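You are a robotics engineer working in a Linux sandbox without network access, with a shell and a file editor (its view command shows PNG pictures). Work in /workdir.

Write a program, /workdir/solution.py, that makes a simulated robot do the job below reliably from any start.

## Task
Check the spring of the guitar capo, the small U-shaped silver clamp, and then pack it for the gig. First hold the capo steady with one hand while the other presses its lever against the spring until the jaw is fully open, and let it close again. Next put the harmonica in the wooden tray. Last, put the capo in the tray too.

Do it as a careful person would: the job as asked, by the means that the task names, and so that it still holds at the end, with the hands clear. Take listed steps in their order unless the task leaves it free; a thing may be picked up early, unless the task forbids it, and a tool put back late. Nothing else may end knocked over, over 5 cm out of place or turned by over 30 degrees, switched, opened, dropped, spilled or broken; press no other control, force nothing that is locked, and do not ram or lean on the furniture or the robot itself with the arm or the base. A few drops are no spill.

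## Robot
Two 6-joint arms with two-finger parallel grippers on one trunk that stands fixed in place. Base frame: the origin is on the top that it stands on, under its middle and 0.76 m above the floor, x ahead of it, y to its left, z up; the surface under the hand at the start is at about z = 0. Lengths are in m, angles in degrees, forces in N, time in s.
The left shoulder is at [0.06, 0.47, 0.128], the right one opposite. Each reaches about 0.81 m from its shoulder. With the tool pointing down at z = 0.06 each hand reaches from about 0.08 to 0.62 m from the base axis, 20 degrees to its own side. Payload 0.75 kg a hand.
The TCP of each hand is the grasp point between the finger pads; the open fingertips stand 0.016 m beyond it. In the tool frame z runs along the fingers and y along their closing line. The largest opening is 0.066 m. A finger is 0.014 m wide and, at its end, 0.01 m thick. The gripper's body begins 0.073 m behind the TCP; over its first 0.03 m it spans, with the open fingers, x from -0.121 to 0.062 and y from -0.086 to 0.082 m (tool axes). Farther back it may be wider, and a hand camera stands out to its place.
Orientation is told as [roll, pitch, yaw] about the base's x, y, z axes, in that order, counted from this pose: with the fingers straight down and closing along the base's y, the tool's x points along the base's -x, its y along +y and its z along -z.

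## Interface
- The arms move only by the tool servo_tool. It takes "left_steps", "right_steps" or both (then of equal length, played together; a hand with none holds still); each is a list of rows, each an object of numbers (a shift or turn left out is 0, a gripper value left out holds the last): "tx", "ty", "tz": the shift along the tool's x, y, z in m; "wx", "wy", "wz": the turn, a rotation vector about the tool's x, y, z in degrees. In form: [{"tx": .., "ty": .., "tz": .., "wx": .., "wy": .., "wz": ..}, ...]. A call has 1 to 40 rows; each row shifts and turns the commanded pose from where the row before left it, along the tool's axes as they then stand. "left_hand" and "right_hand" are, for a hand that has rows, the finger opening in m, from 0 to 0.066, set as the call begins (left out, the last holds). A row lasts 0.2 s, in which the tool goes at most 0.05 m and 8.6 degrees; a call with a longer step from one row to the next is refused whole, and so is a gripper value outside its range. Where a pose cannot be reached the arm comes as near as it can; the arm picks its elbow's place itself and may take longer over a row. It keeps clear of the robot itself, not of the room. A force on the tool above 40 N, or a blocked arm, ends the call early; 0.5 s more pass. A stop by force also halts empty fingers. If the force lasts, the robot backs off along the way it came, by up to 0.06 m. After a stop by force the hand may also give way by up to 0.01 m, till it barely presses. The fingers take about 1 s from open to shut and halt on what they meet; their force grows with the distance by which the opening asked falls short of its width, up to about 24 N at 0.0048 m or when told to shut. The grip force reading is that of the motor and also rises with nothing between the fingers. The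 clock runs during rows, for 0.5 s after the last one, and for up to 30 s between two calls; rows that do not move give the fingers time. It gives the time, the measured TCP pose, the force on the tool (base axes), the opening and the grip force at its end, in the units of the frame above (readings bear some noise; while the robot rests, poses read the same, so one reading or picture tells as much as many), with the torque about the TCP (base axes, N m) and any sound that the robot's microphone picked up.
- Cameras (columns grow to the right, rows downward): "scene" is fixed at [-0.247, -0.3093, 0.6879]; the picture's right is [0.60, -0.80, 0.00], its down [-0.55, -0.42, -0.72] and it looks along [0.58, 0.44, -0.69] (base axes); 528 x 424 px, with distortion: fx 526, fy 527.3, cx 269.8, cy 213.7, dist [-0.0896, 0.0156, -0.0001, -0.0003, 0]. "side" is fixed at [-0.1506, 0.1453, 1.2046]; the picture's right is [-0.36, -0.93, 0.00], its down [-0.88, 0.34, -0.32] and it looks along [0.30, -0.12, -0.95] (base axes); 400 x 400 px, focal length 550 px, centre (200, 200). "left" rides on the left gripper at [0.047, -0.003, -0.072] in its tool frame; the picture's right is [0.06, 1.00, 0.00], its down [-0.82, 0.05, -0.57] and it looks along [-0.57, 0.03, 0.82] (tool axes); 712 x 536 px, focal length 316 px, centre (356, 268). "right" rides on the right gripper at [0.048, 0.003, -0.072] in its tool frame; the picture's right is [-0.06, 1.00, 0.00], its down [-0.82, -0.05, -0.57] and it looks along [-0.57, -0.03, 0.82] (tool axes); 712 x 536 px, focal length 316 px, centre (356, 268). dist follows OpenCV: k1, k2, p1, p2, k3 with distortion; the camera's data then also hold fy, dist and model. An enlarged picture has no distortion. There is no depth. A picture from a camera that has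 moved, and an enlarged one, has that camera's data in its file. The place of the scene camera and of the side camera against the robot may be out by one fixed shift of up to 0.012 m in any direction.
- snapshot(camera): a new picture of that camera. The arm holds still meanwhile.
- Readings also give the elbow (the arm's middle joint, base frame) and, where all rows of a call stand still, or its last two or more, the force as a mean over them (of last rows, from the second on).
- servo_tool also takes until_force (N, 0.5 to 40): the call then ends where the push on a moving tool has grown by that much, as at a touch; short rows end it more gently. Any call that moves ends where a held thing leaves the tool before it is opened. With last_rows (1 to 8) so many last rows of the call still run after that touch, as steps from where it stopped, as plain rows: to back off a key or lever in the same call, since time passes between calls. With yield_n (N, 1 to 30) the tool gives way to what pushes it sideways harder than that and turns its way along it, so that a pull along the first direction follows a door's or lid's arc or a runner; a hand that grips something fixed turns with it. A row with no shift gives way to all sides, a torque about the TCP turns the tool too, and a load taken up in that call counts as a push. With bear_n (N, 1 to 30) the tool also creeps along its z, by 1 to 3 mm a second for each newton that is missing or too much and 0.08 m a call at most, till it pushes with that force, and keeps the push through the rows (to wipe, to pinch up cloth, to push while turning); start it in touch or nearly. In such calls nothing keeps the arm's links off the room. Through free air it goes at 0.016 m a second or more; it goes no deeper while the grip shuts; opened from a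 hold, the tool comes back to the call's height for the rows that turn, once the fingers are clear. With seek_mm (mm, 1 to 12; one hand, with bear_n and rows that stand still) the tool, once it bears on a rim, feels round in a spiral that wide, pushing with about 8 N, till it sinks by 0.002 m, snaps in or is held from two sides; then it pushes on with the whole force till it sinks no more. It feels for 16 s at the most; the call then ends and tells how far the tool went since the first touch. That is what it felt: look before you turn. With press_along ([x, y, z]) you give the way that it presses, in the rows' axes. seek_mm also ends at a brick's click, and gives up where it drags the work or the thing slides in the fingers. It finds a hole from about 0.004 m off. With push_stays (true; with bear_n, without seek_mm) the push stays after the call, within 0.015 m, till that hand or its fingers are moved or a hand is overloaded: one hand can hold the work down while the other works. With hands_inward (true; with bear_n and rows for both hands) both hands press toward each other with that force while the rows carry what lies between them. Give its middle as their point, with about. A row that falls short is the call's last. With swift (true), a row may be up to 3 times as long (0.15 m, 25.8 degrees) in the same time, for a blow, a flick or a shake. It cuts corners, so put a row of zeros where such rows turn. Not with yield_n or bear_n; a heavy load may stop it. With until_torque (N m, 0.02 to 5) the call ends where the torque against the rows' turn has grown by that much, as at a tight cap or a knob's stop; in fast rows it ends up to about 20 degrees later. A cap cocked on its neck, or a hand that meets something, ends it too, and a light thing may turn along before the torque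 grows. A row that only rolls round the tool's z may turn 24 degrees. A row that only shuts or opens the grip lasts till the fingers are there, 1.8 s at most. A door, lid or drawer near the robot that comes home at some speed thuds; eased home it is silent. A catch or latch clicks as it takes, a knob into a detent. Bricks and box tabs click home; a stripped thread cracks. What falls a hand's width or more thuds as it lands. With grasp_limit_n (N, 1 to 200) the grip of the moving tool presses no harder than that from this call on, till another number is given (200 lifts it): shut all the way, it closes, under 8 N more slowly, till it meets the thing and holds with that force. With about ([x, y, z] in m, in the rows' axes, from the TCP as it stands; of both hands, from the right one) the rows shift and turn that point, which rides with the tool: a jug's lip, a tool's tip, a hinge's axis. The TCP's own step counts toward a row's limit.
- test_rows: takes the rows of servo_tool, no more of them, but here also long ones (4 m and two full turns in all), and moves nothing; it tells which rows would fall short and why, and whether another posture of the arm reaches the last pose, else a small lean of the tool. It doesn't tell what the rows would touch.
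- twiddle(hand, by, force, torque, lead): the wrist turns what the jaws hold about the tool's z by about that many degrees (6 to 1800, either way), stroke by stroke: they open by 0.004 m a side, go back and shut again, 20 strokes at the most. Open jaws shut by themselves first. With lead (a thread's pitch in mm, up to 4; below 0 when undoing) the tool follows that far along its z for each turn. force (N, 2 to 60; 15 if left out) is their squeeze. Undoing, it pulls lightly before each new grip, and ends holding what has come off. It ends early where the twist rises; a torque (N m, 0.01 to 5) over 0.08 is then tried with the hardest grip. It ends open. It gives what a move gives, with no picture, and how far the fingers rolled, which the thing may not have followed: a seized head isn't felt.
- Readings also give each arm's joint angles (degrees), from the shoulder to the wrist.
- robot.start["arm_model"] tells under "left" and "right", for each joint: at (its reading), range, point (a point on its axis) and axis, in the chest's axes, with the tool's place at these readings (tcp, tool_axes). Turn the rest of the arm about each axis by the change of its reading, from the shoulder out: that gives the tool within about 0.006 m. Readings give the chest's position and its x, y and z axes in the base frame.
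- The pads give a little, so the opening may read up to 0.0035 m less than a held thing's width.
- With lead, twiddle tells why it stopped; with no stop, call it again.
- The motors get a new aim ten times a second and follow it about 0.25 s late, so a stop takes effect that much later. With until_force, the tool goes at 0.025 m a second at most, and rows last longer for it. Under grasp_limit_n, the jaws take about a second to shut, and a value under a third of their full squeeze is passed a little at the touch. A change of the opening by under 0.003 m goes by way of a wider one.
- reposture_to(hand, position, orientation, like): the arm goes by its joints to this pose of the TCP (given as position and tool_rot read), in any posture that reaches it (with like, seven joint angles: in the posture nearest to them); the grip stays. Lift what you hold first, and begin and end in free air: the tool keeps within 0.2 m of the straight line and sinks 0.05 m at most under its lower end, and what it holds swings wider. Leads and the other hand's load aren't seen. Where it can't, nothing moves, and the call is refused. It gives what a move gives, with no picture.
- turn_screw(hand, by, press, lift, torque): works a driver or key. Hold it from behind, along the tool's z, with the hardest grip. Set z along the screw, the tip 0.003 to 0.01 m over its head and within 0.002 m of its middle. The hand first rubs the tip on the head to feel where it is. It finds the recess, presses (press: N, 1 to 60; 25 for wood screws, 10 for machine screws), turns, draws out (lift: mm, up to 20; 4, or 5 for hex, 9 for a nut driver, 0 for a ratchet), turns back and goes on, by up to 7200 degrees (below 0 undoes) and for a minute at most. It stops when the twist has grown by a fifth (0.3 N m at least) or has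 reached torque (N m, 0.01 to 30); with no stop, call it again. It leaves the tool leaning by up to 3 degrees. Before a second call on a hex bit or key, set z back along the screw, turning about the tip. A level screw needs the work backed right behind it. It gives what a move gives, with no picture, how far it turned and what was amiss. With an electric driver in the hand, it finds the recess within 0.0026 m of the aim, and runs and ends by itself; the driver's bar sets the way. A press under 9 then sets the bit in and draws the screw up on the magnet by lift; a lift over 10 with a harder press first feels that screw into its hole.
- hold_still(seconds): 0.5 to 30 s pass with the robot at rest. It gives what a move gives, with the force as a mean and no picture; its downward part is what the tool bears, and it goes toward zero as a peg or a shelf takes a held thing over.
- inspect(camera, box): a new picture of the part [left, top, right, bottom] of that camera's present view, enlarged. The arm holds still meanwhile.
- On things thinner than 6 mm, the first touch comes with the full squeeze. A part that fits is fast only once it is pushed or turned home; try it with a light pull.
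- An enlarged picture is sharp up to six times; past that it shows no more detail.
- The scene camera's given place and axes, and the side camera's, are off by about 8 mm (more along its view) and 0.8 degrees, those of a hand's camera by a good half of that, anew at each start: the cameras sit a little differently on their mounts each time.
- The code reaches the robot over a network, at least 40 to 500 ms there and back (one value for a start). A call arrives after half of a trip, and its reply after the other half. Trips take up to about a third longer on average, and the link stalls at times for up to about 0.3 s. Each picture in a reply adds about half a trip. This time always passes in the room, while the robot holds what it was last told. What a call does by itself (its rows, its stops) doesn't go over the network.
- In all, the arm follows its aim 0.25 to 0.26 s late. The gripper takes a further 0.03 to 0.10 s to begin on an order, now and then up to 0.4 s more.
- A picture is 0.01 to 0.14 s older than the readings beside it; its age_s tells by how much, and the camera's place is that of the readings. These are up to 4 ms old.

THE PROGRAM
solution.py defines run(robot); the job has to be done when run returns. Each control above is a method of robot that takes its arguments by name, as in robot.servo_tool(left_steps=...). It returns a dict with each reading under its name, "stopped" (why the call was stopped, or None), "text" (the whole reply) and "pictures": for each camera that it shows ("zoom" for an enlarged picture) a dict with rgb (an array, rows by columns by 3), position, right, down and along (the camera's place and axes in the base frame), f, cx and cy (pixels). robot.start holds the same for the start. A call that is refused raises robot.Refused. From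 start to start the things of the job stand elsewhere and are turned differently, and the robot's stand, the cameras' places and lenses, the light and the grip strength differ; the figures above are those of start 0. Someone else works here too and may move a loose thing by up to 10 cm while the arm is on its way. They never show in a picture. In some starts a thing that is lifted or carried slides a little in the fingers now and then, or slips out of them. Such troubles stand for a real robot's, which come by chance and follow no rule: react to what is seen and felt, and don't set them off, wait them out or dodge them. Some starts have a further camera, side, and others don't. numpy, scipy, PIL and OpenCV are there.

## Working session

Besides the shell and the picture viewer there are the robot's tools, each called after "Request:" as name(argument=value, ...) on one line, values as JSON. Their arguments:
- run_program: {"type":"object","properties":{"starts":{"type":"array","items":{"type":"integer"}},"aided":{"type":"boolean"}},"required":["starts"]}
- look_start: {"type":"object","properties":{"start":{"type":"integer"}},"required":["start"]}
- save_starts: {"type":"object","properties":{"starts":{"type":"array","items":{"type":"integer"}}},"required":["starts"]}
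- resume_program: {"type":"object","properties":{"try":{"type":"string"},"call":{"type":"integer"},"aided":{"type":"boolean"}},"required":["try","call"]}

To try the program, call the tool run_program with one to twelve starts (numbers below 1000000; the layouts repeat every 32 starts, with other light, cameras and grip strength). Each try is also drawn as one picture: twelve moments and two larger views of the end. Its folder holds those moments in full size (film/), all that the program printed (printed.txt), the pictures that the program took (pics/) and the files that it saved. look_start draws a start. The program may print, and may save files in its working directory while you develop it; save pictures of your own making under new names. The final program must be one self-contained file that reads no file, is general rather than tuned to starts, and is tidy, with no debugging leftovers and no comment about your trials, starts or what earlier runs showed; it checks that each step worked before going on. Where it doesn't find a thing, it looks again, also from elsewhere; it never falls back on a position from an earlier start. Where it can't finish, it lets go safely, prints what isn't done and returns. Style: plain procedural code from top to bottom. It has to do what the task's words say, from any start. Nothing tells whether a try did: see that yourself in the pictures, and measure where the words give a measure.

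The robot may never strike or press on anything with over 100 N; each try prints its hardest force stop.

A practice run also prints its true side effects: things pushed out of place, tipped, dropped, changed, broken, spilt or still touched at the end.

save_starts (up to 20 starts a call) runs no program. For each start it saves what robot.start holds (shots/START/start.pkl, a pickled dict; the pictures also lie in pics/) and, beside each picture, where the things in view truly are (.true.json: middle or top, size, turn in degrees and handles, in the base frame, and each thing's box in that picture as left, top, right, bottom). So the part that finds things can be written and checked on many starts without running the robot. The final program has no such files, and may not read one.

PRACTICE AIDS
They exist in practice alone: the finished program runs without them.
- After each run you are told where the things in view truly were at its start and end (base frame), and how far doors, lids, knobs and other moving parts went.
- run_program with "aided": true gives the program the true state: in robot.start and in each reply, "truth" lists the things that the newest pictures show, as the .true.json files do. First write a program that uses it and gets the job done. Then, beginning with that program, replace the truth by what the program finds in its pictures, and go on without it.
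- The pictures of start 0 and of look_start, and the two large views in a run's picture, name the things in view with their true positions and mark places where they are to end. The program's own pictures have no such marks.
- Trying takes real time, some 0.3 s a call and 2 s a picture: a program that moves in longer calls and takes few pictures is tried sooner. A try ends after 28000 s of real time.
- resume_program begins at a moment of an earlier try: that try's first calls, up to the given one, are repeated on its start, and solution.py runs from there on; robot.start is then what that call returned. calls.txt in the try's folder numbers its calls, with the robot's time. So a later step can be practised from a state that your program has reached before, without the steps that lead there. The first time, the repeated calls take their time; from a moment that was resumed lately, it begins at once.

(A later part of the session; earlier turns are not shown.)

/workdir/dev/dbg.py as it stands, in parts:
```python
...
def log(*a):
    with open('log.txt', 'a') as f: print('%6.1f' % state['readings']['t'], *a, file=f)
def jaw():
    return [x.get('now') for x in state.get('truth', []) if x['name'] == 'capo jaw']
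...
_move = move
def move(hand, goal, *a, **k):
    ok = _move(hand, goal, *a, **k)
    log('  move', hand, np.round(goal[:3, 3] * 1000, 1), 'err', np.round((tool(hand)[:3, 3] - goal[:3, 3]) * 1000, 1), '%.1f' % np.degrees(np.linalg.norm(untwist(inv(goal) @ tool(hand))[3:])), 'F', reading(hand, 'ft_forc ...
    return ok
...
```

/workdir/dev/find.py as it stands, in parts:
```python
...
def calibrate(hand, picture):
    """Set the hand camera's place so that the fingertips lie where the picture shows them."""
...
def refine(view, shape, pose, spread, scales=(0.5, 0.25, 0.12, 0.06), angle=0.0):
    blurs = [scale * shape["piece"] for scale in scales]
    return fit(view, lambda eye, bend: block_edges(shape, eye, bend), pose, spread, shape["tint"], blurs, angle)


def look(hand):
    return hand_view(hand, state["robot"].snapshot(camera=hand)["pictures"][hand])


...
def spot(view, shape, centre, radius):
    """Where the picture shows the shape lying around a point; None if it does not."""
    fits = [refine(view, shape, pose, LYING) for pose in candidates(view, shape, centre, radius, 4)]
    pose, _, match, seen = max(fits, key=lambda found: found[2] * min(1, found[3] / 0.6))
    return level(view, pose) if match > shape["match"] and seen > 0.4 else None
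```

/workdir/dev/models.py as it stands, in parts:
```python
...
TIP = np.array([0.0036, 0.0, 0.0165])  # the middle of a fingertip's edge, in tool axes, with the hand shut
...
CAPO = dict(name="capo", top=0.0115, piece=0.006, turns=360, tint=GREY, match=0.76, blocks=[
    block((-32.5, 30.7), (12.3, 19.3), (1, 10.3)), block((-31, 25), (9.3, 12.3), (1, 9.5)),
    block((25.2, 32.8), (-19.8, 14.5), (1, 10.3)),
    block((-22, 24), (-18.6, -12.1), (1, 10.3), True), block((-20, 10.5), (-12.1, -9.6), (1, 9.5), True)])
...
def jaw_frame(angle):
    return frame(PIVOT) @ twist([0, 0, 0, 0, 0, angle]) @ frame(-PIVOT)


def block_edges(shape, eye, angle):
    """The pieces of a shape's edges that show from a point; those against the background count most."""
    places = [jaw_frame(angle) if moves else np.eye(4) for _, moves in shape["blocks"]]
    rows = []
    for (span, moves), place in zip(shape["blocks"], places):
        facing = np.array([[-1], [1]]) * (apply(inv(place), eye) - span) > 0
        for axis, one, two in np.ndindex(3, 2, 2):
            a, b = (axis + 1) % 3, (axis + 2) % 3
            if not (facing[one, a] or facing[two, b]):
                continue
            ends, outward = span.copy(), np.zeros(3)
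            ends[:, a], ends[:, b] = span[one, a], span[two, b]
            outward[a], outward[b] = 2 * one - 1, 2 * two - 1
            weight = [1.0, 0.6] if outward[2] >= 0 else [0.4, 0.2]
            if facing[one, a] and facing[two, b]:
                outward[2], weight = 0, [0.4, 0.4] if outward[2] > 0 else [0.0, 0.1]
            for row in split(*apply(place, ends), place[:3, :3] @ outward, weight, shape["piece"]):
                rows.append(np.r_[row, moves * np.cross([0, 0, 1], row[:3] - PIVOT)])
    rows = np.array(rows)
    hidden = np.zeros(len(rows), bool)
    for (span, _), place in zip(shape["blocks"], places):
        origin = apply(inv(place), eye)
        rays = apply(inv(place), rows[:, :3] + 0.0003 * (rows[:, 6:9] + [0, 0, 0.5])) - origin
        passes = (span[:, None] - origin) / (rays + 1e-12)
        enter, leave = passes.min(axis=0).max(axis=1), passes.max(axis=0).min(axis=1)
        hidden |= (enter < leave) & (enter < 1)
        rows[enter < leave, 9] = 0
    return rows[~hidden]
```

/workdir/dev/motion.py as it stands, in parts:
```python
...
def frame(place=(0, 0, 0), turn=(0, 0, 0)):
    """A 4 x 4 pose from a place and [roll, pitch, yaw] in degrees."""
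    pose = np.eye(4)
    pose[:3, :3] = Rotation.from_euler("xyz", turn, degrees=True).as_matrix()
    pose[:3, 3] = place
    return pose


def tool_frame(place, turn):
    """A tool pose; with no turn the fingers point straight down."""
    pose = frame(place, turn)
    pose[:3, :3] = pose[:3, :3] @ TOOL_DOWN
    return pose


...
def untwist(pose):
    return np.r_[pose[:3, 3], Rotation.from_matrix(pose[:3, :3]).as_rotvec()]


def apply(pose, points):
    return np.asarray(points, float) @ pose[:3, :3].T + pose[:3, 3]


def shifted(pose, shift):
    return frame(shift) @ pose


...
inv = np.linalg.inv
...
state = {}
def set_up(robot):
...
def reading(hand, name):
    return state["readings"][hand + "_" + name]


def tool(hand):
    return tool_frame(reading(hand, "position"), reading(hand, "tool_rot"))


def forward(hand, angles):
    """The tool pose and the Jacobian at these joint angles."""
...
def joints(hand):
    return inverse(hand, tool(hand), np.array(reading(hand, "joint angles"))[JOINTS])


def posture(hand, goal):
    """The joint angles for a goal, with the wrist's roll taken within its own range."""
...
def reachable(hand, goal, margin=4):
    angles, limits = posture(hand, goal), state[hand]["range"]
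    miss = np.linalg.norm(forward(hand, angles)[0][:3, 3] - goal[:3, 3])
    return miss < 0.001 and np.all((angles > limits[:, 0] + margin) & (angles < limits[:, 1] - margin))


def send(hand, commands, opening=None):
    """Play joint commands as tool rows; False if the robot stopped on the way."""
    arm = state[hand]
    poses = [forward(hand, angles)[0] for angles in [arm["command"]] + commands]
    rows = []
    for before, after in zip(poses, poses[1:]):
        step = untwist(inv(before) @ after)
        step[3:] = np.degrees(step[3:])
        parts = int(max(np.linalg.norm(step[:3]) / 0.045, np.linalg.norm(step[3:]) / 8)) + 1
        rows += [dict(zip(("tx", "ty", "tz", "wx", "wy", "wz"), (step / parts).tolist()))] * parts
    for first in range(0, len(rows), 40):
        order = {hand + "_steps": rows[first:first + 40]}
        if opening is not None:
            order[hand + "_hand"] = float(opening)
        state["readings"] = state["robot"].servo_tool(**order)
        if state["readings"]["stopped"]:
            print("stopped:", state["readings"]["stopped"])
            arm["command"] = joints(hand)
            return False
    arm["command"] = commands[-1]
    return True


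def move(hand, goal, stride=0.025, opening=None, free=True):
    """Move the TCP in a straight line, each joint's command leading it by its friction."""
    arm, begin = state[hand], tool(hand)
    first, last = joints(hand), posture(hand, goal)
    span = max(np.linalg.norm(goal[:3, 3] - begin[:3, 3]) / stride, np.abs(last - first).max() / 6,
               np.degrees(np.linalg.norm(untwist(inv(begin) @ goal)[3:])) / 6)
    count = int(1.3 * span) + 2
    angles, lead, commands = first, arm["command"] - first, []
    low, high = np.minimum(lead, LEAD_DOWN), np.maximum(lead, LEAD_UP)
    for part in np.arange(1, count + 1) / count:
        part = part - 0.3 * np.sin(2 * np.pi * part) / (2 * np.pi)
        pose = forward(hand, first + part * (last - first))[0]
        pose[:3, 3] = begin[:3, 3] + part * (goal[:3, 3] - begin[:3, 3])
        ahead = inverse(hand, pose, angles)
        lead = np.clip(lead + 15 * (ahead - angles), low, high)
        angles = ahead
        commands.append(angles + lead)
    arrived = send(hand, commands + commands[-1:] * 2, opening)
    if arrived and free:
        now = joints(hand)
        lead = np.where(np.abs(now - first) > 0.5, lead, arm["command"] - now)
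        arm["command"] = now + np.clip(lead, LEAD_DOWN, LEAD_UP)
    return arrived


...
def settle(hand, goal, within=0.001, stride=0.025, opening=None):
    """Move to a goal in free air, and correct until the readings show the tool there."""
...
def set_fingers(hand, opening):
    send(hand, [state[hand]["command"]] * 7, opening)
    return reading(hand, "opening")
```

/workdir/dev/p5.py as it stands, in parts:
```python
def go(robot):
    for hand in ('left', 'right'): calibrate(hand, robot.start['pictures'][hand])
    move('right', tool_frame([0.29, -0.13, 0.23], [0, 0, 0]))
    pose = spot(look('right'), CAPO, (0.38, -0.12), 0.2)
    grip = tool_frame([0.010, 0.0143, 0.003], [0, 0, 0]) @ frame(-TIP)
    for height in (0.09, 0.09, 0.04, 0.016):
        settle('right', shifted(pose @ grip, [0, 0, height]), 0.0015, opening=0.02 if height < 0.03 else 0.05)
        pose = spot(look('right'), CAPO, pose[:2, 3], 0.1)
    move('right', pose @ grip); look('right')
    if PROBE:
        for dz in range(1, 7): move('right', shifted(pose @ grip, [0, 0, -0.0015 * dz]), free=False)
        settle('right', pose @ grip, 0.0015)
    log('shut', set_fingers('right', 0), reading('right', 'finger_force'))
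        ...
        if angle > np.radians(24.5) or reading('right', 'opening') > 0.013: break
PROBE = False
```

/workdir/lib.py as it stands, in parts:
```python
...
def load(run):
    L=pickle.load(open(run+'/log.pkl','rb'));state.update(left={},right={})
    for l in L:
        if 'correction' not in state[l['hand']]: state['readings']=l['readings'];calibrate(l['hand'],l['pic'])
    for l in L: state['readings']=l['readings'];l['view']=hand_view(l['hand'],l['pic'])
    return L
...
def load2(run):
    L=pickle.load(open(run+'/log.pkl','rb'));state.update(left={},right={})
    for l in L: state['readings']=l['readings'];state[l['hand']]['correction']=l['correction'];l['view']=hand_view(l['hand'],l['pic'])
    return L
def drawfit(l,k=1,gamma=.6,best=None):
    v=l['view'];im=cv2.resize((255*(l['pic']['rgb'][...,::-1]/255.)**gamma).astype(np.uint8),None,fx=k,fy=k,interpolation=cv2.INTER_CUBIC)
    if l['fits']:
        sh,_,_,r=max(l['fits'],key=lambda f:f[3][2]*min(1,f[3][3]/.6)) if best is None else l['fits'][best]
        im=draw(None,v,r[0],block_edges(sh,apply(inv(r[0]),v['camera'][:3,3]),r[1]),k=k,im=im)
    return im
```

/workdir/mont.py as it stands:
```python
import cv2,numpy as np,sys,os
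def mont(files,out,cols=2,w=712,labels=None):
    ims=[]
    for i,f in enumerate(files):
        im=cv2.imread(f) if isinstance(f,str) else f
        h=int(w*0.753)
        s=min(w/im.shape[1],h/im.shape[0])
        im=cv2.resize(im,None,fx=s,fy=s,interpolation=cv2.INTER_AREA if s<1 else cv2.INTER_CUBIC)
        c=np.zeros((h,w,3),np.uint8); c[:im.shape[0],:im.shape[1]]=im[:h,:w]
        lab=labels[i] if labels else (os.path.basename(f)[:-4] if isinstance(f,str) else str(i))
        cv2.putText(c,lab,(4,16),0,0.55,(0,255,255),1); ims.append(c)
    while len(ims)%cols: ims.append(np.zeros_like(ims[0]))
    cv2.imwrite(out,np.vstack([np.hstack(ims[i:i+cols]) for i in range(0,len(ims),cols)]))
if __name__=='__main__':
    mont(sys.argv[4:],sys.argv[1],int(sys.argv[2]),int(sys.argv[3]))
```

View /workdir/pics/m.png

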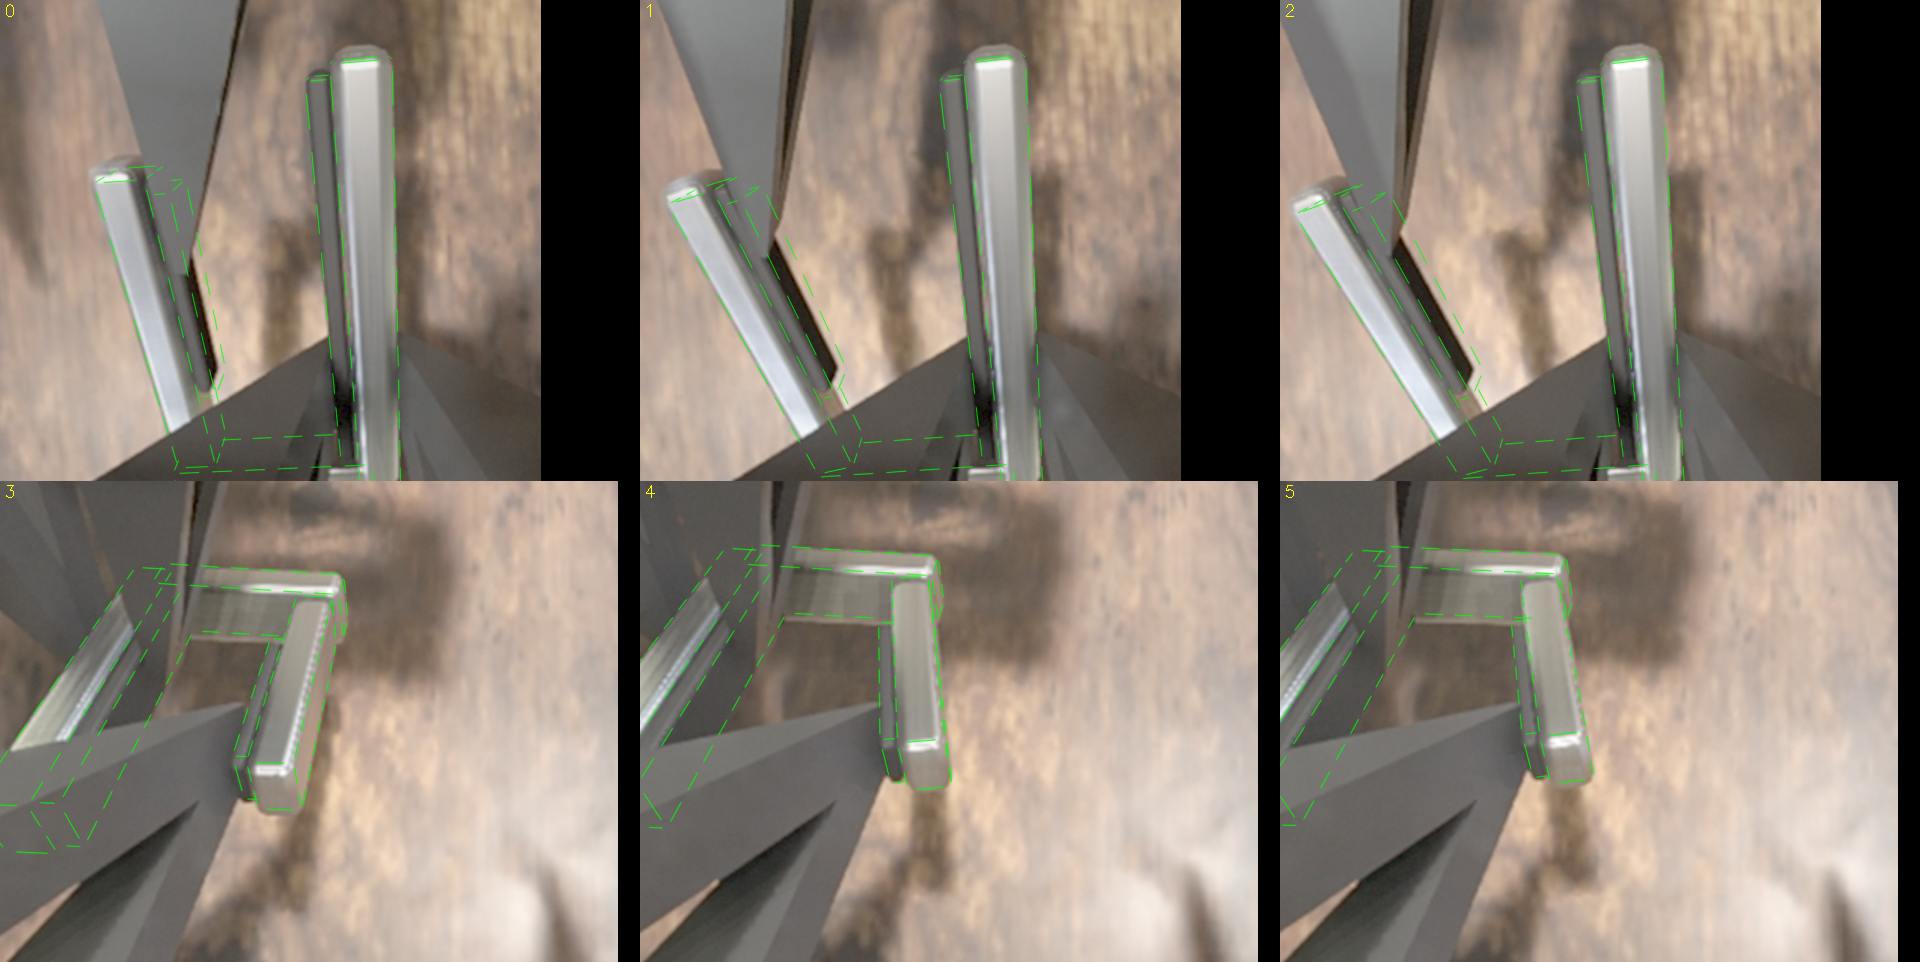

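```bash
cd /workdir
python3 - <<'E'
s=open('dev/motion.py').read()
a=s.index('def send(');b=s.index('def move(')
s=s[:a]+'''def send(paths, opening=None):
    """Play joint commands, for one hand or both, as tool rows; False if the robot stopped on the way."""
    steps = {}
    for hand, commands in paths.items():
        poses = [forward(hand, angles)[0] for angles in [state[hand]["command"]] + commands]
        steps[hand] = np.array([untwist(inv(a) @ b) for a, b in zip(poses, poses[1:])]) * np.repeat([1, 180 / np.pi], 3)
    lengths = [np.linalg.norm(rows.reshape(-1, 2, 3), axis=2) / [0.045, 8] for rows in steps.values()]
    parts = np.max(lengths, axis=(0, 2)).astype(int) + 1
    for first in range(0, parts.sum(), 40):
        order = {}
        for hand, rows in steps.items():
            rows = np.repeat(rows / parts[:, None], parts, axis=0)[first:first + 40].tolist()
            order[hand + "_steps"] = [dict(zip(("tx", "ty", "tz", "wx", "wy", "wz"), row)) for row in rows]
            if opening is not None:
                order[hand + "_hand"] = float(opening)
        state["readings"] = state["robot"].servo_tool(**order)
        if state["readings"]["stopped"]:
            break
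    for hand, commands in paths.items():
        state[hand]["command"] = joints(hand) if state["readings"]["stopped"] else commands[-1]
    return not state["readings"]["stopped"]


'''+s[b:]
s=s.replace('send(hand, commands + commands[-1:] * 2, opening)','send({hand: commands + commands[-1:] * 2}, opening)').replace('send(hand, [state[hand]["command"]] * 7, opening)','send({hand: [state[hand]["command"]] * 7}, opening)')
open('dev/motion.py','w').write(s)
s=open('dev/p5.py').read()
a=s.index("    show = ");b=s.index("PROBE = False")
s=s[:a]+'''    show = frame([0.42, -0.06, 0.05], [0, 30, -105])
    move('right', show @ inv(held))
    for hook in (32, 18):
        held = inv(tool('right')) @ refine(look('right'), CAPO, tool('right') @ held, IN)[0]
        log('held', untwist(grip @ held))
        capo = tool('right') @ held
        O = 0.045
        tipl = TIP - [0, O / 2, 0]
        contact = np.array([-0.021, -0.0096, 0.006])
        press = frame(contact, [0, 0, hook]) @ frame([0.012, 0.002, 0], [0, 15, 0]) @ np.array([[0, 0, 1, 0], [0, -1, 0, 0], [1, 0, 0, 0], [0, 0, 0, 1.]]) @ frame(-tipl)
        if hook == 32: move('left', shifted(capo @ press @ frame([0, 0, -0.07]), [0, 0.03, 0.05]), opening=O)
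        for back in (0.06, 0.03, 0.015, 0):
            settle('left', capo @ press @ frame([0, 0, -back]))
            capo = refine(look('left'), CAPO, capo, [0.012] * 3 + [0.08] * 3 + [1e-6] if back > 0.05 else [0.003] * 3 + [0.03] * 3 + [1e-6], (0.9, 0.5, 0.25, 0.12, 0.06) if back > 0.05 else (0.3, 0.12, 0.06))[0]
            log('tip in capo', apply(inv(capo) @ tool('left'), tipl) * 1000, apply(press, tipl) * 1000)
        angle = 0
        steady, aim = tool('right'), tool('left')
        f0 = np.array(reading('right', 'ft_force'))
        hist = {h: [state[h]['command']] for h in ('left', 'right')}
        best, stall = 0, 0
        for step in range(26):
            want = apply(press, tipl) + apply(jaw_frame(angle + 0.12), contact) - contact + frame(turn=[0, 0, hook])[:3, :3] @ [0, -0.002, 0]
            tip = apply(inv(capo) @ tool('left'), tipl)
            aim[:3, 3] = tool('left')[:3, 3] + capo[:3, :3] @ (want - tip)
            before = tool('right')
            paths = {}
            for hand, goal in (('left', aim), ('right', steady)):
                d = posture(hand, goal) - joints(hand)
                paths[hand] = [state[hand]['command'] + d * k for k in (0.3, 0.7, 1, 1)]
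                hist[hand].append(paths[hand][-1])
            if not send(paths): log('STOP', state['readings']['stopped']); return
            p, angle, match, seen = refine(look('right'), CAPO, tool('right') @ held, [0.001] * 3 + [0.03, 0.03, 0.06] + [0.15], angle=angle)
            held = inv(tool('right')) @ p
            capo, a2, m2, s2 = refine(look('left'), CAPO, shifted(capo, tool('right')[:3, 3] - before[:3, 3]), [0.002] * 3 + [0.02] * 3 + [0.03], (0.3, 0.12, 0.06), angle=angle)
            log('PRESS', step, 'angle %.1f %.1f' % (np.degrees(angle), np.degrees(a2)), 'true', jaw(), 'F', np.round(reading('right', 'ft_force') - f0, 1), 'open', reading('right', 'opening'), reading('left', 'finger_force'), 'held', np.round(untwist(grip @ held) * 1000, 0), 'tip', np.round(apply(inv(jaw_frame(angle)) @ inv(capo) @ tool('left'), tipl) * 1000, 1), 'R', np.round((tool('right') - steady)[:3, 3] * 1000, 1))
            stall = stall + 1 if best > 0.3 and angle < best + 0.01 else 0
            best = max(best, angle)
            if stall >= 2 or angle < best - 0.1 or reading('right', 'opening') > 0.013: break
        send({h: hist[h][::-1] + hist[h][:1] for h in hist})
        look('right'); look('left'); log('released', jaw())
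        move('left', tool('left') @ frame([0, 0, -0.06]))
'''+s[b:]
s=s.replace('[0.010, 0.0143, 0.003]','[0.008, 0.0143, 0.003]')
open('dev/p5.py','w').write(s)
E
cat dev/motion.py dev/vision.py dev/models.py dev/find.py dev/dbg.py dev/p5.py > solution.py; python3 -c "import solution"
```

```text
(no output)
```

Request:
run_program(starts=[0], aided=true)

```text
start 0: the program ran to its end; ended at 203 s after 175 calls; force stops 0; side effects: capo is still touched; picture: runs/010_start0/film.png
truly, at the start (base frame, m): guitar capo middle [0.336, -0.143, 0.006], turned -36.0 degrees; capo jaw middle [0.328, -0.154, 0.006], turned to -0.0 degrees (shut 0.0, open 25.0); harmonica middle [0.209, 0.177, 0.011], turned 50.0 degrees; wooden tray top [0.17, 0.03, 0.006], turned 0.0 degrees; patch lead middle [0.258, -0.225, 0.011]; aa battery middle [0.3, 0.0, 0.007], turned 0.0 degrees; patch lead plug middle [0.199, -0.181, 0.018], turned -90.0 degrees; drive gain knob middle [0.166, -0.148, 0.043], turned to 135.0 degrees (shut 0.0, open 270.0); drive tone knob middle [0.166, -0.182, 0.043], turned to 135.0 degrees (shut 0.0, open 270.0); patch lead plug middle [0.199, -0.269, 0.018], turned -90.0 degrees; wooden tray middle [0.17, 0.03, 0.023], turned 0.0 degrees; echo time knob middle [0.166, -0.268, 0.043], turned to 135.0 degrees (shut 0.0, open 270.0); echo mix knob middle [0.166, -0.302, 0.043], turned to 135.0 degrees (shut 0.0, open 270.0); drive pedal middle [0.13, -0.165, 0.018], turned -90.0 degrees; drive pedal footswitch middle [0.094, -0.165, 0.046], slid to -0.0 (shut 0.0, open 0.002); echo pedal middle [0.13, -0.285, 0.018], turned -90.0 degrees
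truly, at the end (base frame, m): guitar capo middle [0.42, -0.068, 0.053], turned -106.0 degrees; capo jaw middle [0.406, -0.064, 0.053], turned to -0.0 degrees (shut 0.0, open 25.0); harmonica middle [0.209, 0.177, 0.011], turned 50.0 degrees; wooden tray top [0.17, 0.03, 0.006], turned 0.0 degrees; aa battery middle [0.3, 0.0, 0.007], turned 0.0 degrees; patch lead middle [0.258, -0.225, 0.011]; wooden tray middle [0.17, 0.03, 0.023], turned 0.0 degrees; patch lead plug middle [0.199, -0.181, 0.018], turned -90.0 degrees; drive gain knob middle [0.166, -0.148, 0.043], turned to 135.0 degrees (shut 0.0, open 270.0); drive tone knob middle [0.166, -0.182, 0.043], turned to 135.0 degrees (shut 0.0, open 270.0); patch lead plug middle [0.199, -0.269, 0.018], turned -90.0 degrees; drive pedal middle [0.13, -0.165, 0.018], turned -90.0 degrees; echo time knob middle [0.166, -0.268, 0.043], turned to 135.0 degrees (shut 0.0, open 270.0); echo mix knob middle [0.166, -0.302, 0.043], turned to 135.0 degrees (shut 0.0, open 270.0); drive pedal footswitch middle [0.094, -0.165, 0.046], slid to -0.0 (shut 0.0, open 0.002); echo pedal middle [0.13, -0.285, 0.018], turned -90.0 degrees
truly, parts that move: capo jaw turns from 0 (shut) to 25 (open) degrees: -0 at the start, -0 to 4.3 on the way, -0 at the end; drive gain knob turns from 0 (shut) to 270 (open) degrees: 135 at the start, 135 to 135 on the way, 135 at the end; drive tone knob turns from 0 (shut) to 270 (open) degrees: 135 at the start, 135 to 135 on the way, 135 at the end; echo time knob turns from 0 (shut) to 270 (open) degrees: 135 at the start, 135 to 135 on the way, 135 at the end; echo mix knob turns from 0 (shut) to 270 (open) degrees: 135 at the start, 135 to 135 on the way, 135 at the end; drive pedal footswitch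 slides from 0 (shut) to 2 (open) mm: -0 at the start, -0 to -0 on the way, -0 at the end
```

```bash
cd /workdir; grep -E "PRESS|tip in|STOP|released|held" runs/010_start0/log.txt | cut -c1-200
```

```text
  43.9 held [-0.0007 -0.0005 -0.0022 -0.0374 -0.0171 -0.013 ]
  49.2 held [-0.0015 -0.     -0.0017 -0.0253 -0.0502 -0.0068]
  59.7 tip in capo [-59.6569 -33.684   22.4591] [-11.8833  -1.5449   6.    ]
  68.0 tip in capo [-36.2938 -16.3862  16.0977] [-11.8833  -1.5449   6.    ]
  70.0 tip in capo [-25.8336  -9.0052   8.6474] [-11.8833  -1.5449   6.    ]
  73.5 tip in capo [-11.1696  -0.8739   6.7085] [-11.8833  -1.5449   6.    ]
  75.4 PRESS 0 angle 0.3 0.2 true [-0.0] F [-1.4 -0.3 -0.8] open 0.009 0.0 held [ -1.  -0.  -2. -29. -50.   2.] tip [-7.3 -6.6  3.6] R [-0.1  0.  -0.2]
  77.8 PRESS 1 angle 0.3 0.4 true [-0.0] F [-1.1 -0.5 -0.8] open 0.009 0.1 held [ -1.  -0.  -2. -35. -55.   0.] tip [ -6.  -10.3  -1.4] R [-0.1 -0.1 -0.4]
  80.3 PRESS 2 angle 0.3 0.2 true [-0.0] F [2.4 0.6 0. ] open 0.009 0.0 held [ -1.   0.  -2. -31. -57.   3.] tip [ -8.5 -11.6   1.9] R [-0.2  0.1 -0.8]
  83.0 PRESS 3 angle 0.5 0.3 true [-0.0] F [-3.5 -2.5 -3.8] open 0.009 0.0 held [ -1.   0.  -2. -23. -60.   1.] tip [-11.8 -10.8   4.3] R [-0.6 -0.6 -1.5]
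  85.5 PRESS 4 angle 0.8 0.2 true [-0.0] F [ 0.1  0.5 -1.5] open 0.009 0.0 held [ -1.   0.  -3.  -7. -66.  -3.] tip [-12.5  -8.3   5.6] R [-1.3  0.2 -0.7]
  88.0 PRESS 5 angle 0.6 0.4 true [-0.0] F [ 3.4  3.  -1.5] open 0.009 0.0 held [ -1.   1.  -2.  -8. -65.   4.] tip [-12.7  -8.6   7.2] R [-0.5  0.7 -0.5]
  90.3 PRESS 6 angle 0.7 0.3 true [-0.0] F [ 1.5  1.1 -2.7] open 0.009 0.1 held [ -1.   1.  -2.  -8. -67.  12.] tip [-13.6  -8.6   9.5] R [-0.1 -0.2 -0.7]
  92.8 PRESS 7 angle 0.7 0.4 true [-0.0] F [ 0.7  2.  -3.8] open 0.009 0.0 held [ -1.   1.  -2. -10. -69.  10.] tip [-13.   -9.1  10.7] R [ 0.1 -0.5 -0.7]
  95.4 PRESS 8 angle 0.7 0.4 true [-0.0] F [ 0.4  3.  -4.2] open 0.009 0.1 held [ -1.   1.  -2.  -9. -72.  10.] tip [-12.4  -9.3  12.4] R [ 0.3 -0.4 -0.5]
  97.9 PRESS 9 angle 0.8 0.1 true [-0.0] F [-1.  -0.6 -4.4] open 0.009 0.0 held [ -1.   1.  -2.  -6. -74.   7.] tip [-13.3  -8.2   7.4] R [ 0.3 -0.4 -0.3]
 100.3 PRESS 10 angle 0.7 0.1 true [-0.0] F [-3.1 -0.9 -4.2] open 0.009 0.1 held [ -1.   1.  -2.   1. -71.   3.] tip [-13.2  -6.7   6.7] R [-0.2  0.1 -0.1]
 102.8 PRESS 11 angle 0.8 0.3 true [-0.0] F [-8.1 -4.9 -5.2] open 0.009 0.0 held [ -1.   1.  -2.   0. -69.  12.] tip [-12.1  -6.3   7.4] R [-1.1 -0.1  0.2]
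 105.3 PRESS 12 angle 0.7 0.3 true [-0.0] F [-4.1 -2.3 -2.3] open 0.009 0.0 held [ -1.   1.  -2.  -0. -66.  11.] tip [-9.  -9.8  5. ] R [-0.1  0.4  1.3]
 107.8 PRESS 13 angle 0.6 0.7 true [-0.0] F [ 3.2  1.6 -0.9] open 0.009 0.0 held [ -1.   1.  -3.   3. -60.   9.] tip [ -6.4 -13.4   3.4] R [2.5 1.1 2.1]
 110.4 PRESS 14 angle 0.8 0.5 true [-0.0] F [8.9 7.  0.3] open 0.009 0.0 held [ -0.   1.  -2.  -1. -61.   9.] tip [-11.1 -10.6   3.2] R [ 1.4 -0.1 -0.7]
 112.7 PRESS 15 angle 0.9 0.4 true [-0.0] F [ 4.5  3.4 -2.9] open 0.009 0.1 held [ -1.   1.  -3.  -1. -66.  12.] tip [-13.2  -7.9   3. ] R [-0.2 -0.5 -1.5]
 115.2 PRESS 16 angle 0.8 0.5 true [-0.0] F [-2.8 -1.3 -4.8] open 0.009 0.0 held [ -1.   1.  -2.   1. -64.  10.] tip [-13.6  -5.8   6.6] R [-2.  -0.8 -2. ]
 117.7 PRESS 17 angle 0.8 0.1 true [-0.0] F [-9.8 -5.3 -5.5] open 0.009 0.0 held [ -1.   0.  -2.  -1. -59.  10.] tip [-10.1  -7.6   8.2] R [-2.1  0.2 -1. ]
 120.4 PRESS 18 angle 0.5 0.5 true [-0.0] F [-5.8 -2.9 -5.1] open 0.009 0.0 held [ -1.   1.  -2.  -4. -61.   4.] tip [-9.4 -9.8  5.6] R [-1.   0.3  0. ]
 123.0 PRESS 19 angle 0.5 0.5 true [-0.0] F [-0.8  0.8 -3.9] open 0.009 0.1 held [ -1.   0.  -2.  -3. -64.  14.] tip [ -7.8 -12.3   4.6] R [1.9 0.5 1.1]
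 125.6 PRESS 20 angle 0.7 0.7 true [-0.0] F [ 6.   4.9 -1.1] open 0.009 0.0 held [ -1.   1.  -2.  -7. -62.   8.] tip [ -9.8 -12.3   2.3] R [1.6 0.  1. ]
 128.2 PRESS 21 angle 0.7 0.4 true [-0.0] F [ 1.3  2.3 -3.7] open 0.009 0.1 held [ -1.   1.  -3. -12. -64.   7.] tip [-11.2 -10.6   2.6] R [ 0.7 -0.4  0.9]
 130.8 PRESS 22 angle 0.7 -0.1 true [-0.0] F [ 9.4  6.3 -1.3] open 0.009 0.1 held [ -1.   1.  -3. -14. -68.   9.] tip [-12.2  -8.1   6.3] R [ 0.6 -0.5  0.7]
 133.1 PRESS 23 angle 0.8 0.5 true [-0.0] F [ 3.6  3.4 -0.6] open 0.009 0.2 held [ -1.   0.  -2. -12. -75.  13.] tip [-13.5  -3.8   9.9] R [-0.6  0.4  0. ]
 135.6 PRESS 24 angle 0.6 0.2 true [-0.0] F [-2.4 -0.4 -2. ] open 0.009 0.0 held [ -1.   0.  -2. -18. -76.  11.] tip [-10.8  -8.    7.2] R [-1.3  1.   0.4]
 138.0 PRESS 25 angle 0.5 0.6 true [-0.0] F [-2.   0.9 -2. ] open 0.009 0.2 held [ -1.   0.  -2. -18. -74.  11.] tip [-11.3  -9.8   5.5] R [-0.5  0.3  0.5]
 145.1 released [-0.0]
 147.8 held [-0.0006  0.0004 -0.002  -0.0436 -0.061  -0.0006]
 156.6 tip in capo [-77.3366 -20.6602  18.2919] [-10.2054  -3.9897   6.    ]
 162.0 tip in capo [-36.8872 -14.6467  16.521 ] [-10.2054  -3.9897   6.    ]
 169.9 tip in capo [-24.0309  -8.0055  10.1249] [-10.2054  -3.9897   6.    ]
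 171.8 tip in capo [-10.1985  -5.1432   6.6824] [-10.2054  -3.9897   6.    ]
 174.0 PRESS 0 angle 0.3 1.0 true [-0.0] F [-2.1 -0.5 -0.6] open 0.009 0.7 held [ -1.   0.  -2. -29. -61.   0.] tip [-9.1 -5.8  2.8] R [-1.1  0.8 -0.2]
 176.7 PRESS 1 angle 0.3 0.8 true [-0.0] F [-6.7 -1.8 -2.2] open 0.009 2.0 held [ -1.  -0.  -2. -16. -62.   4.] tip [-9.5 -6.8 -2.2] R [-4.   1.2 -1.6]
 179.2 PRESS 2 angle 0.1 0.8 true [-0.0] F [-4.4  2.4  0.9] open 0.0091 3.2 held [ -1.   0.  -2. -15. -64.  23.] tip [-10.   -7.7  -2.2] R [-4.6  3.7 -0.2]
 181.7 PRESS 3 angle 0.3 1.0 true [-0.0] F [-7.6  2.5  1.5] open 0.0091 3.8 held [ -1.   0.  -2. -10. -67.  30.] tip [-14.6  -8.9   2.3] R [-4.   3.  -0.3]
 184.2 PRESS 4 angle 2.8 3.3 true [2.4] F [-13.4  -2.4   0. ] open 0.0092 4.7 held [ -1.   0.  -2.  -6. -64.  42.] tip [-16.   -9.8   4.8] R [-2.5  0.7 -1.2]
 186.8 PRESS 5 angle 4.8 6.0 true [3.9] F [-11.3   1.8   2.6] open 0.01 5.4 held [  0.  -1.  -2.   8. -35.  94.] tip [-14.6 -11.4   7.3] R [ 0.4 -0.3 -0.1]
 189.1 PRESS 6 angle 4.9 6.3 true [3.5] F [-9.9 -0.6  1.9] open 0.0106 4.3 held [  0.  -1.  -2.  18.   6. 127.] tip [-13.9 -12.7  12.7] R [ 0.8 -0.8 -0.3]
 191.5 PRESS 7 angle 5.9 7.5 true [4.2] F [-3.3  3.3  1.3] open 0.0106 4.5 held [  0.  -1.  -2.  21.  32. 131.] tip [-14.5 -12.6  14.1] R [ 2.4 -2.  -0.6]
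 194.2 PRESS 8 angle 3.1 5.1 true [2.0] F [-7.5  0.  -1.7] open 0.0112 5.2 held [  1.  -1.  -1.  24.  47. 163.] tip [-14.5 -13.2  13.4] R [ 2.3 -2.5 -1.4]
 196.7 PRESS 9 angle -0.2 2.2 true [-0.0] F [-13.3  -5.9  -5.3] open 0.0113 4.6 held [  1.  -1.  -1.  20.  55. 176.] tip [-10.3 -12.2  10.1] R [ 0.3 -2.5 -2.3]
 200.7 released [-0.0]
```

```bash
cd /workdir
python3 - <<'E'
from lib import *
L=load2('runs/010_start0')
idx=[i for i,l in enumerate(L) if l['hand']=='right'];print(len(L),idx[:12])
ims=[]
sel=[12+2*k for k in (0,2,13)]
for i in sel: ims.append(drawfit(L[i],2,.5)[0:700,300:1100])
for i in sel: ims.append(drawfit(L[i+1],2,.5)[100:700,300:1000])
mont(ims,'pics/m.png',3,600)
E
```

```text
93 [0, 1, 2, 3, 4, 5, 6, 7, 12, 14, 16, 18]
```

View /workdir/pics/m.png

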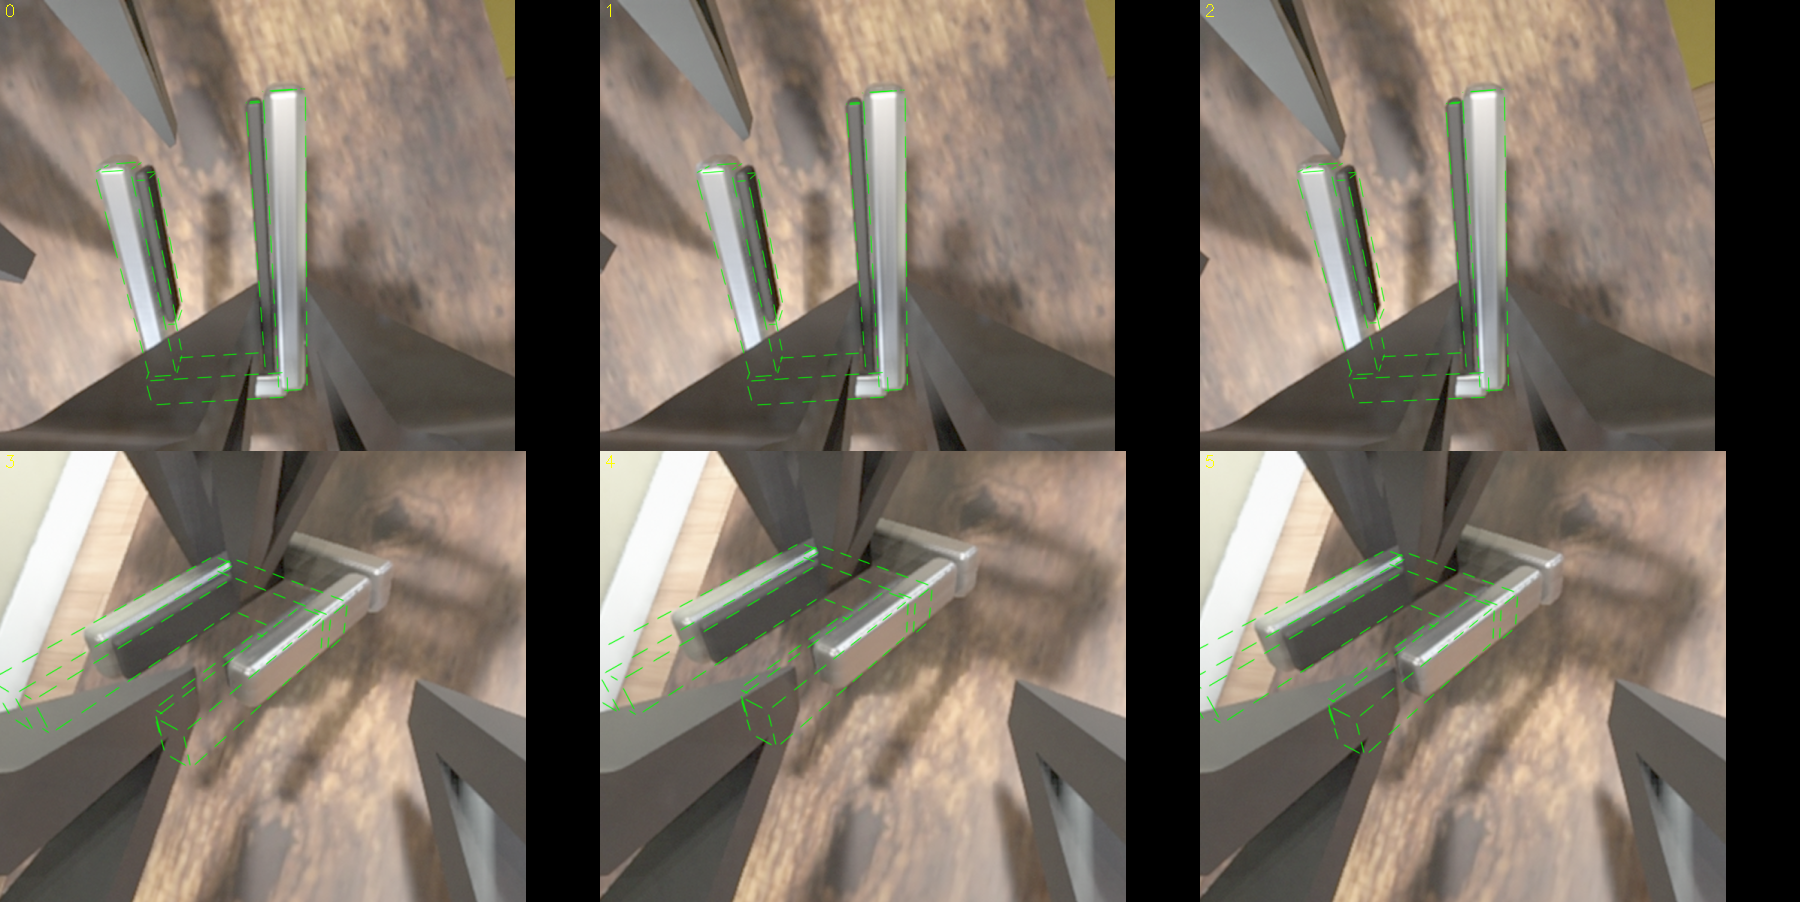

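```bash
cd /workdir; cat > t9.py <<'E'
from lib import *
class R: start=pickle.load(open('shots/0/start.pkl','rb'))
set_up(R);print(state['right']['range'].tolist())
def rep(h,T):
    a=posture(h,T);J=forward(h,a)[1]
    low=apply(T,[[-.121,y,z] for y in(-.086,.086) for z in(-.073,-.103)]+[[.07,0,-.073],[.07,0,-.103]])[:,2].min()
    return '%s %s ok=%d low=%.3f cond=%.3f'%(h,np.round(a),reachable(h,T),low,np.linalg.svd(J*np.array([1,1,1,.2,.2,.2])[:,None])[1][-1])
for p in([.42,-.04,.12],[.40,0,.12],[.45,0,.12]):
    print(p)
    for tr_,tl in((75,75),(65,65),(80,60)):
        print(' A',tr_,tl,rep('right',tool_frame(p,[0,tr_,-90])),rep('left',tool_frame(p,[0,tl,90])))
    print(' B',rep('right',tool_frame(p,[0,-85,90])),rep('left',tool_frame(p,[0,50,90])))
E
python3 t9.py
```

```text
[[-175.0, 175.0], [-104.0, 70.0], [2.0, 178.0], [-175.0, 175.0], [-105.0, 126.0], [-175.0, 175.0]]
[0.42, -0.04, 0.12]
 A 75 75 right [ 33.  29. 100.  99.  55.  52.] ok=1 low=0.022 cond=0.073 left [ 41.  37.  86. 100.  47.  59.] ok=1 low=0.022 cond=0.063
 A 65 65 right [35. 27. 97. 85. 49. 66.] ok=1 low=0.041 cond=0.065 left [42. 35. 82. 82. 43. 77.] ok=1 low=0.041 cond=0.056
 A 80 60 right [ 33.  31. 101. 105.  59.  47.] ok=1 low=0.014 cond=0.078 left [43. 35. 79. 71. 42. 87.] ok=1 low=0.052 cond=0.056
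 B right [  33.   33.  101.  110.   64. -138.] ok=1 low=0.057 cond=0.084 left [ 45.  35.  73.  51.  45. 106.] ok=1 low=0.074 cond=0.060
[0.4, 0, 0.12]
 A 75 75 right [ 39.  30.  98. 103.  50.  52.] ok=1 low=0.022 cond=0.067 left [ 39.  30.  98. 103.  50.  52.] ok=1 low=0.022 cond=0.067
 A 65 65 right [40. 28. 95. 87. 44. 68.] ok=1 low=0.041 cond=0.059 left [40. 28. 95. 87. 44. 68.] ok=1 low=0.041 cond=0.059
 A 80 60 right [ 39.  32.  99. 110.  55.  46.] ok=1 low=0.014 cond=0.073 left [41. 27. 92. 77. 42. 78.] ok=1 low=0.052 cond=0.057
 B right [  39.   34.  100.  115.   59. -139.] ok=1 low=0.057 cond=0.079 left [43. 27. 86. 56. 43. 98.] ok=1 low=0.074 cond=0.060
[0.45, 0, 0.12]
 A 75 75 right [35. 36. 86. 96. 52. 60.] ok=1 low=0.022 cond=0.068 left [35. 36. 86. 96. 52. 60.] ok=1 low=0.022 cond=0.068
 A 65 65 right [37. 34. 83. 80. 48. 75.] ok=1 low=0.041 cond=0.063 left [37. 34. 83. 80. 48. 75.] ok=1 low=0.041 cond=0.062
 A 80 60 right [ 35.  38.  87. 103.  56.  54.] ok=1 low=0.014 cond=0.073 left [37. 34. 80. 71. 47. 84.] ok=1 low=0.052 cond=0.062
 B right [  35.   40.   88.  109.   60. -131.] ok=1 low=0.057 cond=0.078 left [ 39.  34.  74.  52.  49. 101.] ok=1 low=0.074 cond=0.064
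```

```bash
cd /workdir; python3 - <<'E'
s=open('dev/models.py').read()
s=s.replace('(1, 10.3)','(1.7, 10.3)').replace('(1, 9.5)','(2.2, 9.8)')
s=s.replace('''            weight = [1.0, 0.6] if outward[2] >= 0 else [0.4, 0.2]
            if facing[one, a] and facing[two, b]:
                outward[2], weight = 0, [0.4, 0.4] if outward[2] > 0 else [0.0, 0.1]''','''            weight = [1.0, 0.6] if outward[2] * eye[2] >= 0 else [0.4, 0.2]
            if facing[one, a] and facing[two, b]:
                outward[2], weight = 0, [0.4, 0.4] if outward[2] else [0.0, 0.1]''').replace('+ [0, 0, 0.5]))','+ [0, 0, 0.5 * np.sign(eye[2])]))')
open('dev/models.py','w').write(s)
E
cat >> dev/dbg.py <<'E'
_send = send
def send(paths, *a, **k):
    ok = _send(paths, *a, **k)
    with open('joints.txt', 'a') as f:
        for h in paths:
            q = joints(h); tau = forward(h, q)[1].T @ np.r_[reading(h, 'ft_force'), reading(h, 'ft_torque')]
            print(state['readings']['t'], int(h == 'left'), int(ok), *np.round(np.r_[q, state[h]['command'] - q, tau], 3), file=f)
    return ok
E
cat > dev/p6.py <<'E'

def go(robot):
    for hand in ('left', 'right'): calibrate(hand, robot.start['pictures'][hand])
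    move('right', tool_frame([0.29, -0.13, 0.23], [0, 0, 0]))
    pose = spot(look('right'), CAPO, (0.38, -0.12), 0.2)
    grip = tool_frame([-0.023, 0.0143, 0.002], [0, 0, 180]) @ frame(-TIP)
    for height in (0.09, 0.04, 0.016):
        settle('right', shifted(pose @ grip, [0, 0, height]), 0.002 if height > 0.03 else 0.001, opening=0.02 if height < 0.03 else 0.05)
        pose = spot(look('right'), CAPO, pose[:2, 3], 0.1)
    move('right', pose @ grip); look('right')
    log('shut', set_fingers('right', 0), reading('right', 'finger_force'))
    held = inv(tool('right')) @ pose
    move('right', shifted(tool('right'), [0, 0, 0.05]))
    IN = [0.003] * 3 + [0.08] * 3 + [1e-6]
    held = inv(tool('right')) @ refine(look('right'), CAPO, tool('right') @ held, IN)[0]
    log('held', untwist(grip @ held))
    for name, show, delta in (('A', tool_frame([0.42, -0.04, 0.135], [0, 75, -90]), -30), ('B', tool_frame([0.42, -0.04, 0.10], [0, -70, 90]), 40)):
        move('right', tool_frame([0.42, -0.08, 0.14], [0, 0, -90 if name == 'A' else 90]))
        move('right', show)
        capo = tool('right') @ held
        O = 0.06
        press = frame([-0.010, -0.006, 0.009], [0, 0, 15]) @ frame(turn=[0, delta, 0]) @ frame(-TIP - [0, O / 2, 0])
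        move('left', tool_frame([0.38, 0.15, 0.17], [0, 0, 90 if name == 'A' else -90]), opening=O)
        for back in (0.06, 0.028):
            settle('left', capo @ press @ frame([0, 0, -back]), 0.002)
            for h in ('right', 'left'): refine(look(h), CAPO, capo, [0.003] * 3 + [0.03] * 3 + [1e-6])
        robot.snapshot(camera='scene')
        move('left', capo @ press @ frame([0, 0, -0.09]))
        move('left', tool_frame([0.38, 0.15, 0.17], [0, 0, 90 if name == 'A' else -90]))
        move('right', tool_frame([0.42, -0.08, 0.14], [0, 0, -90 if name == 'A' else 90]))
E
cat dev/motion.py dev/vision.py dev/models.py dev/find.py dev/dbg.py dev/p6.py > solution.py; python3 -c "import solution"
```

```text
(no output)
```

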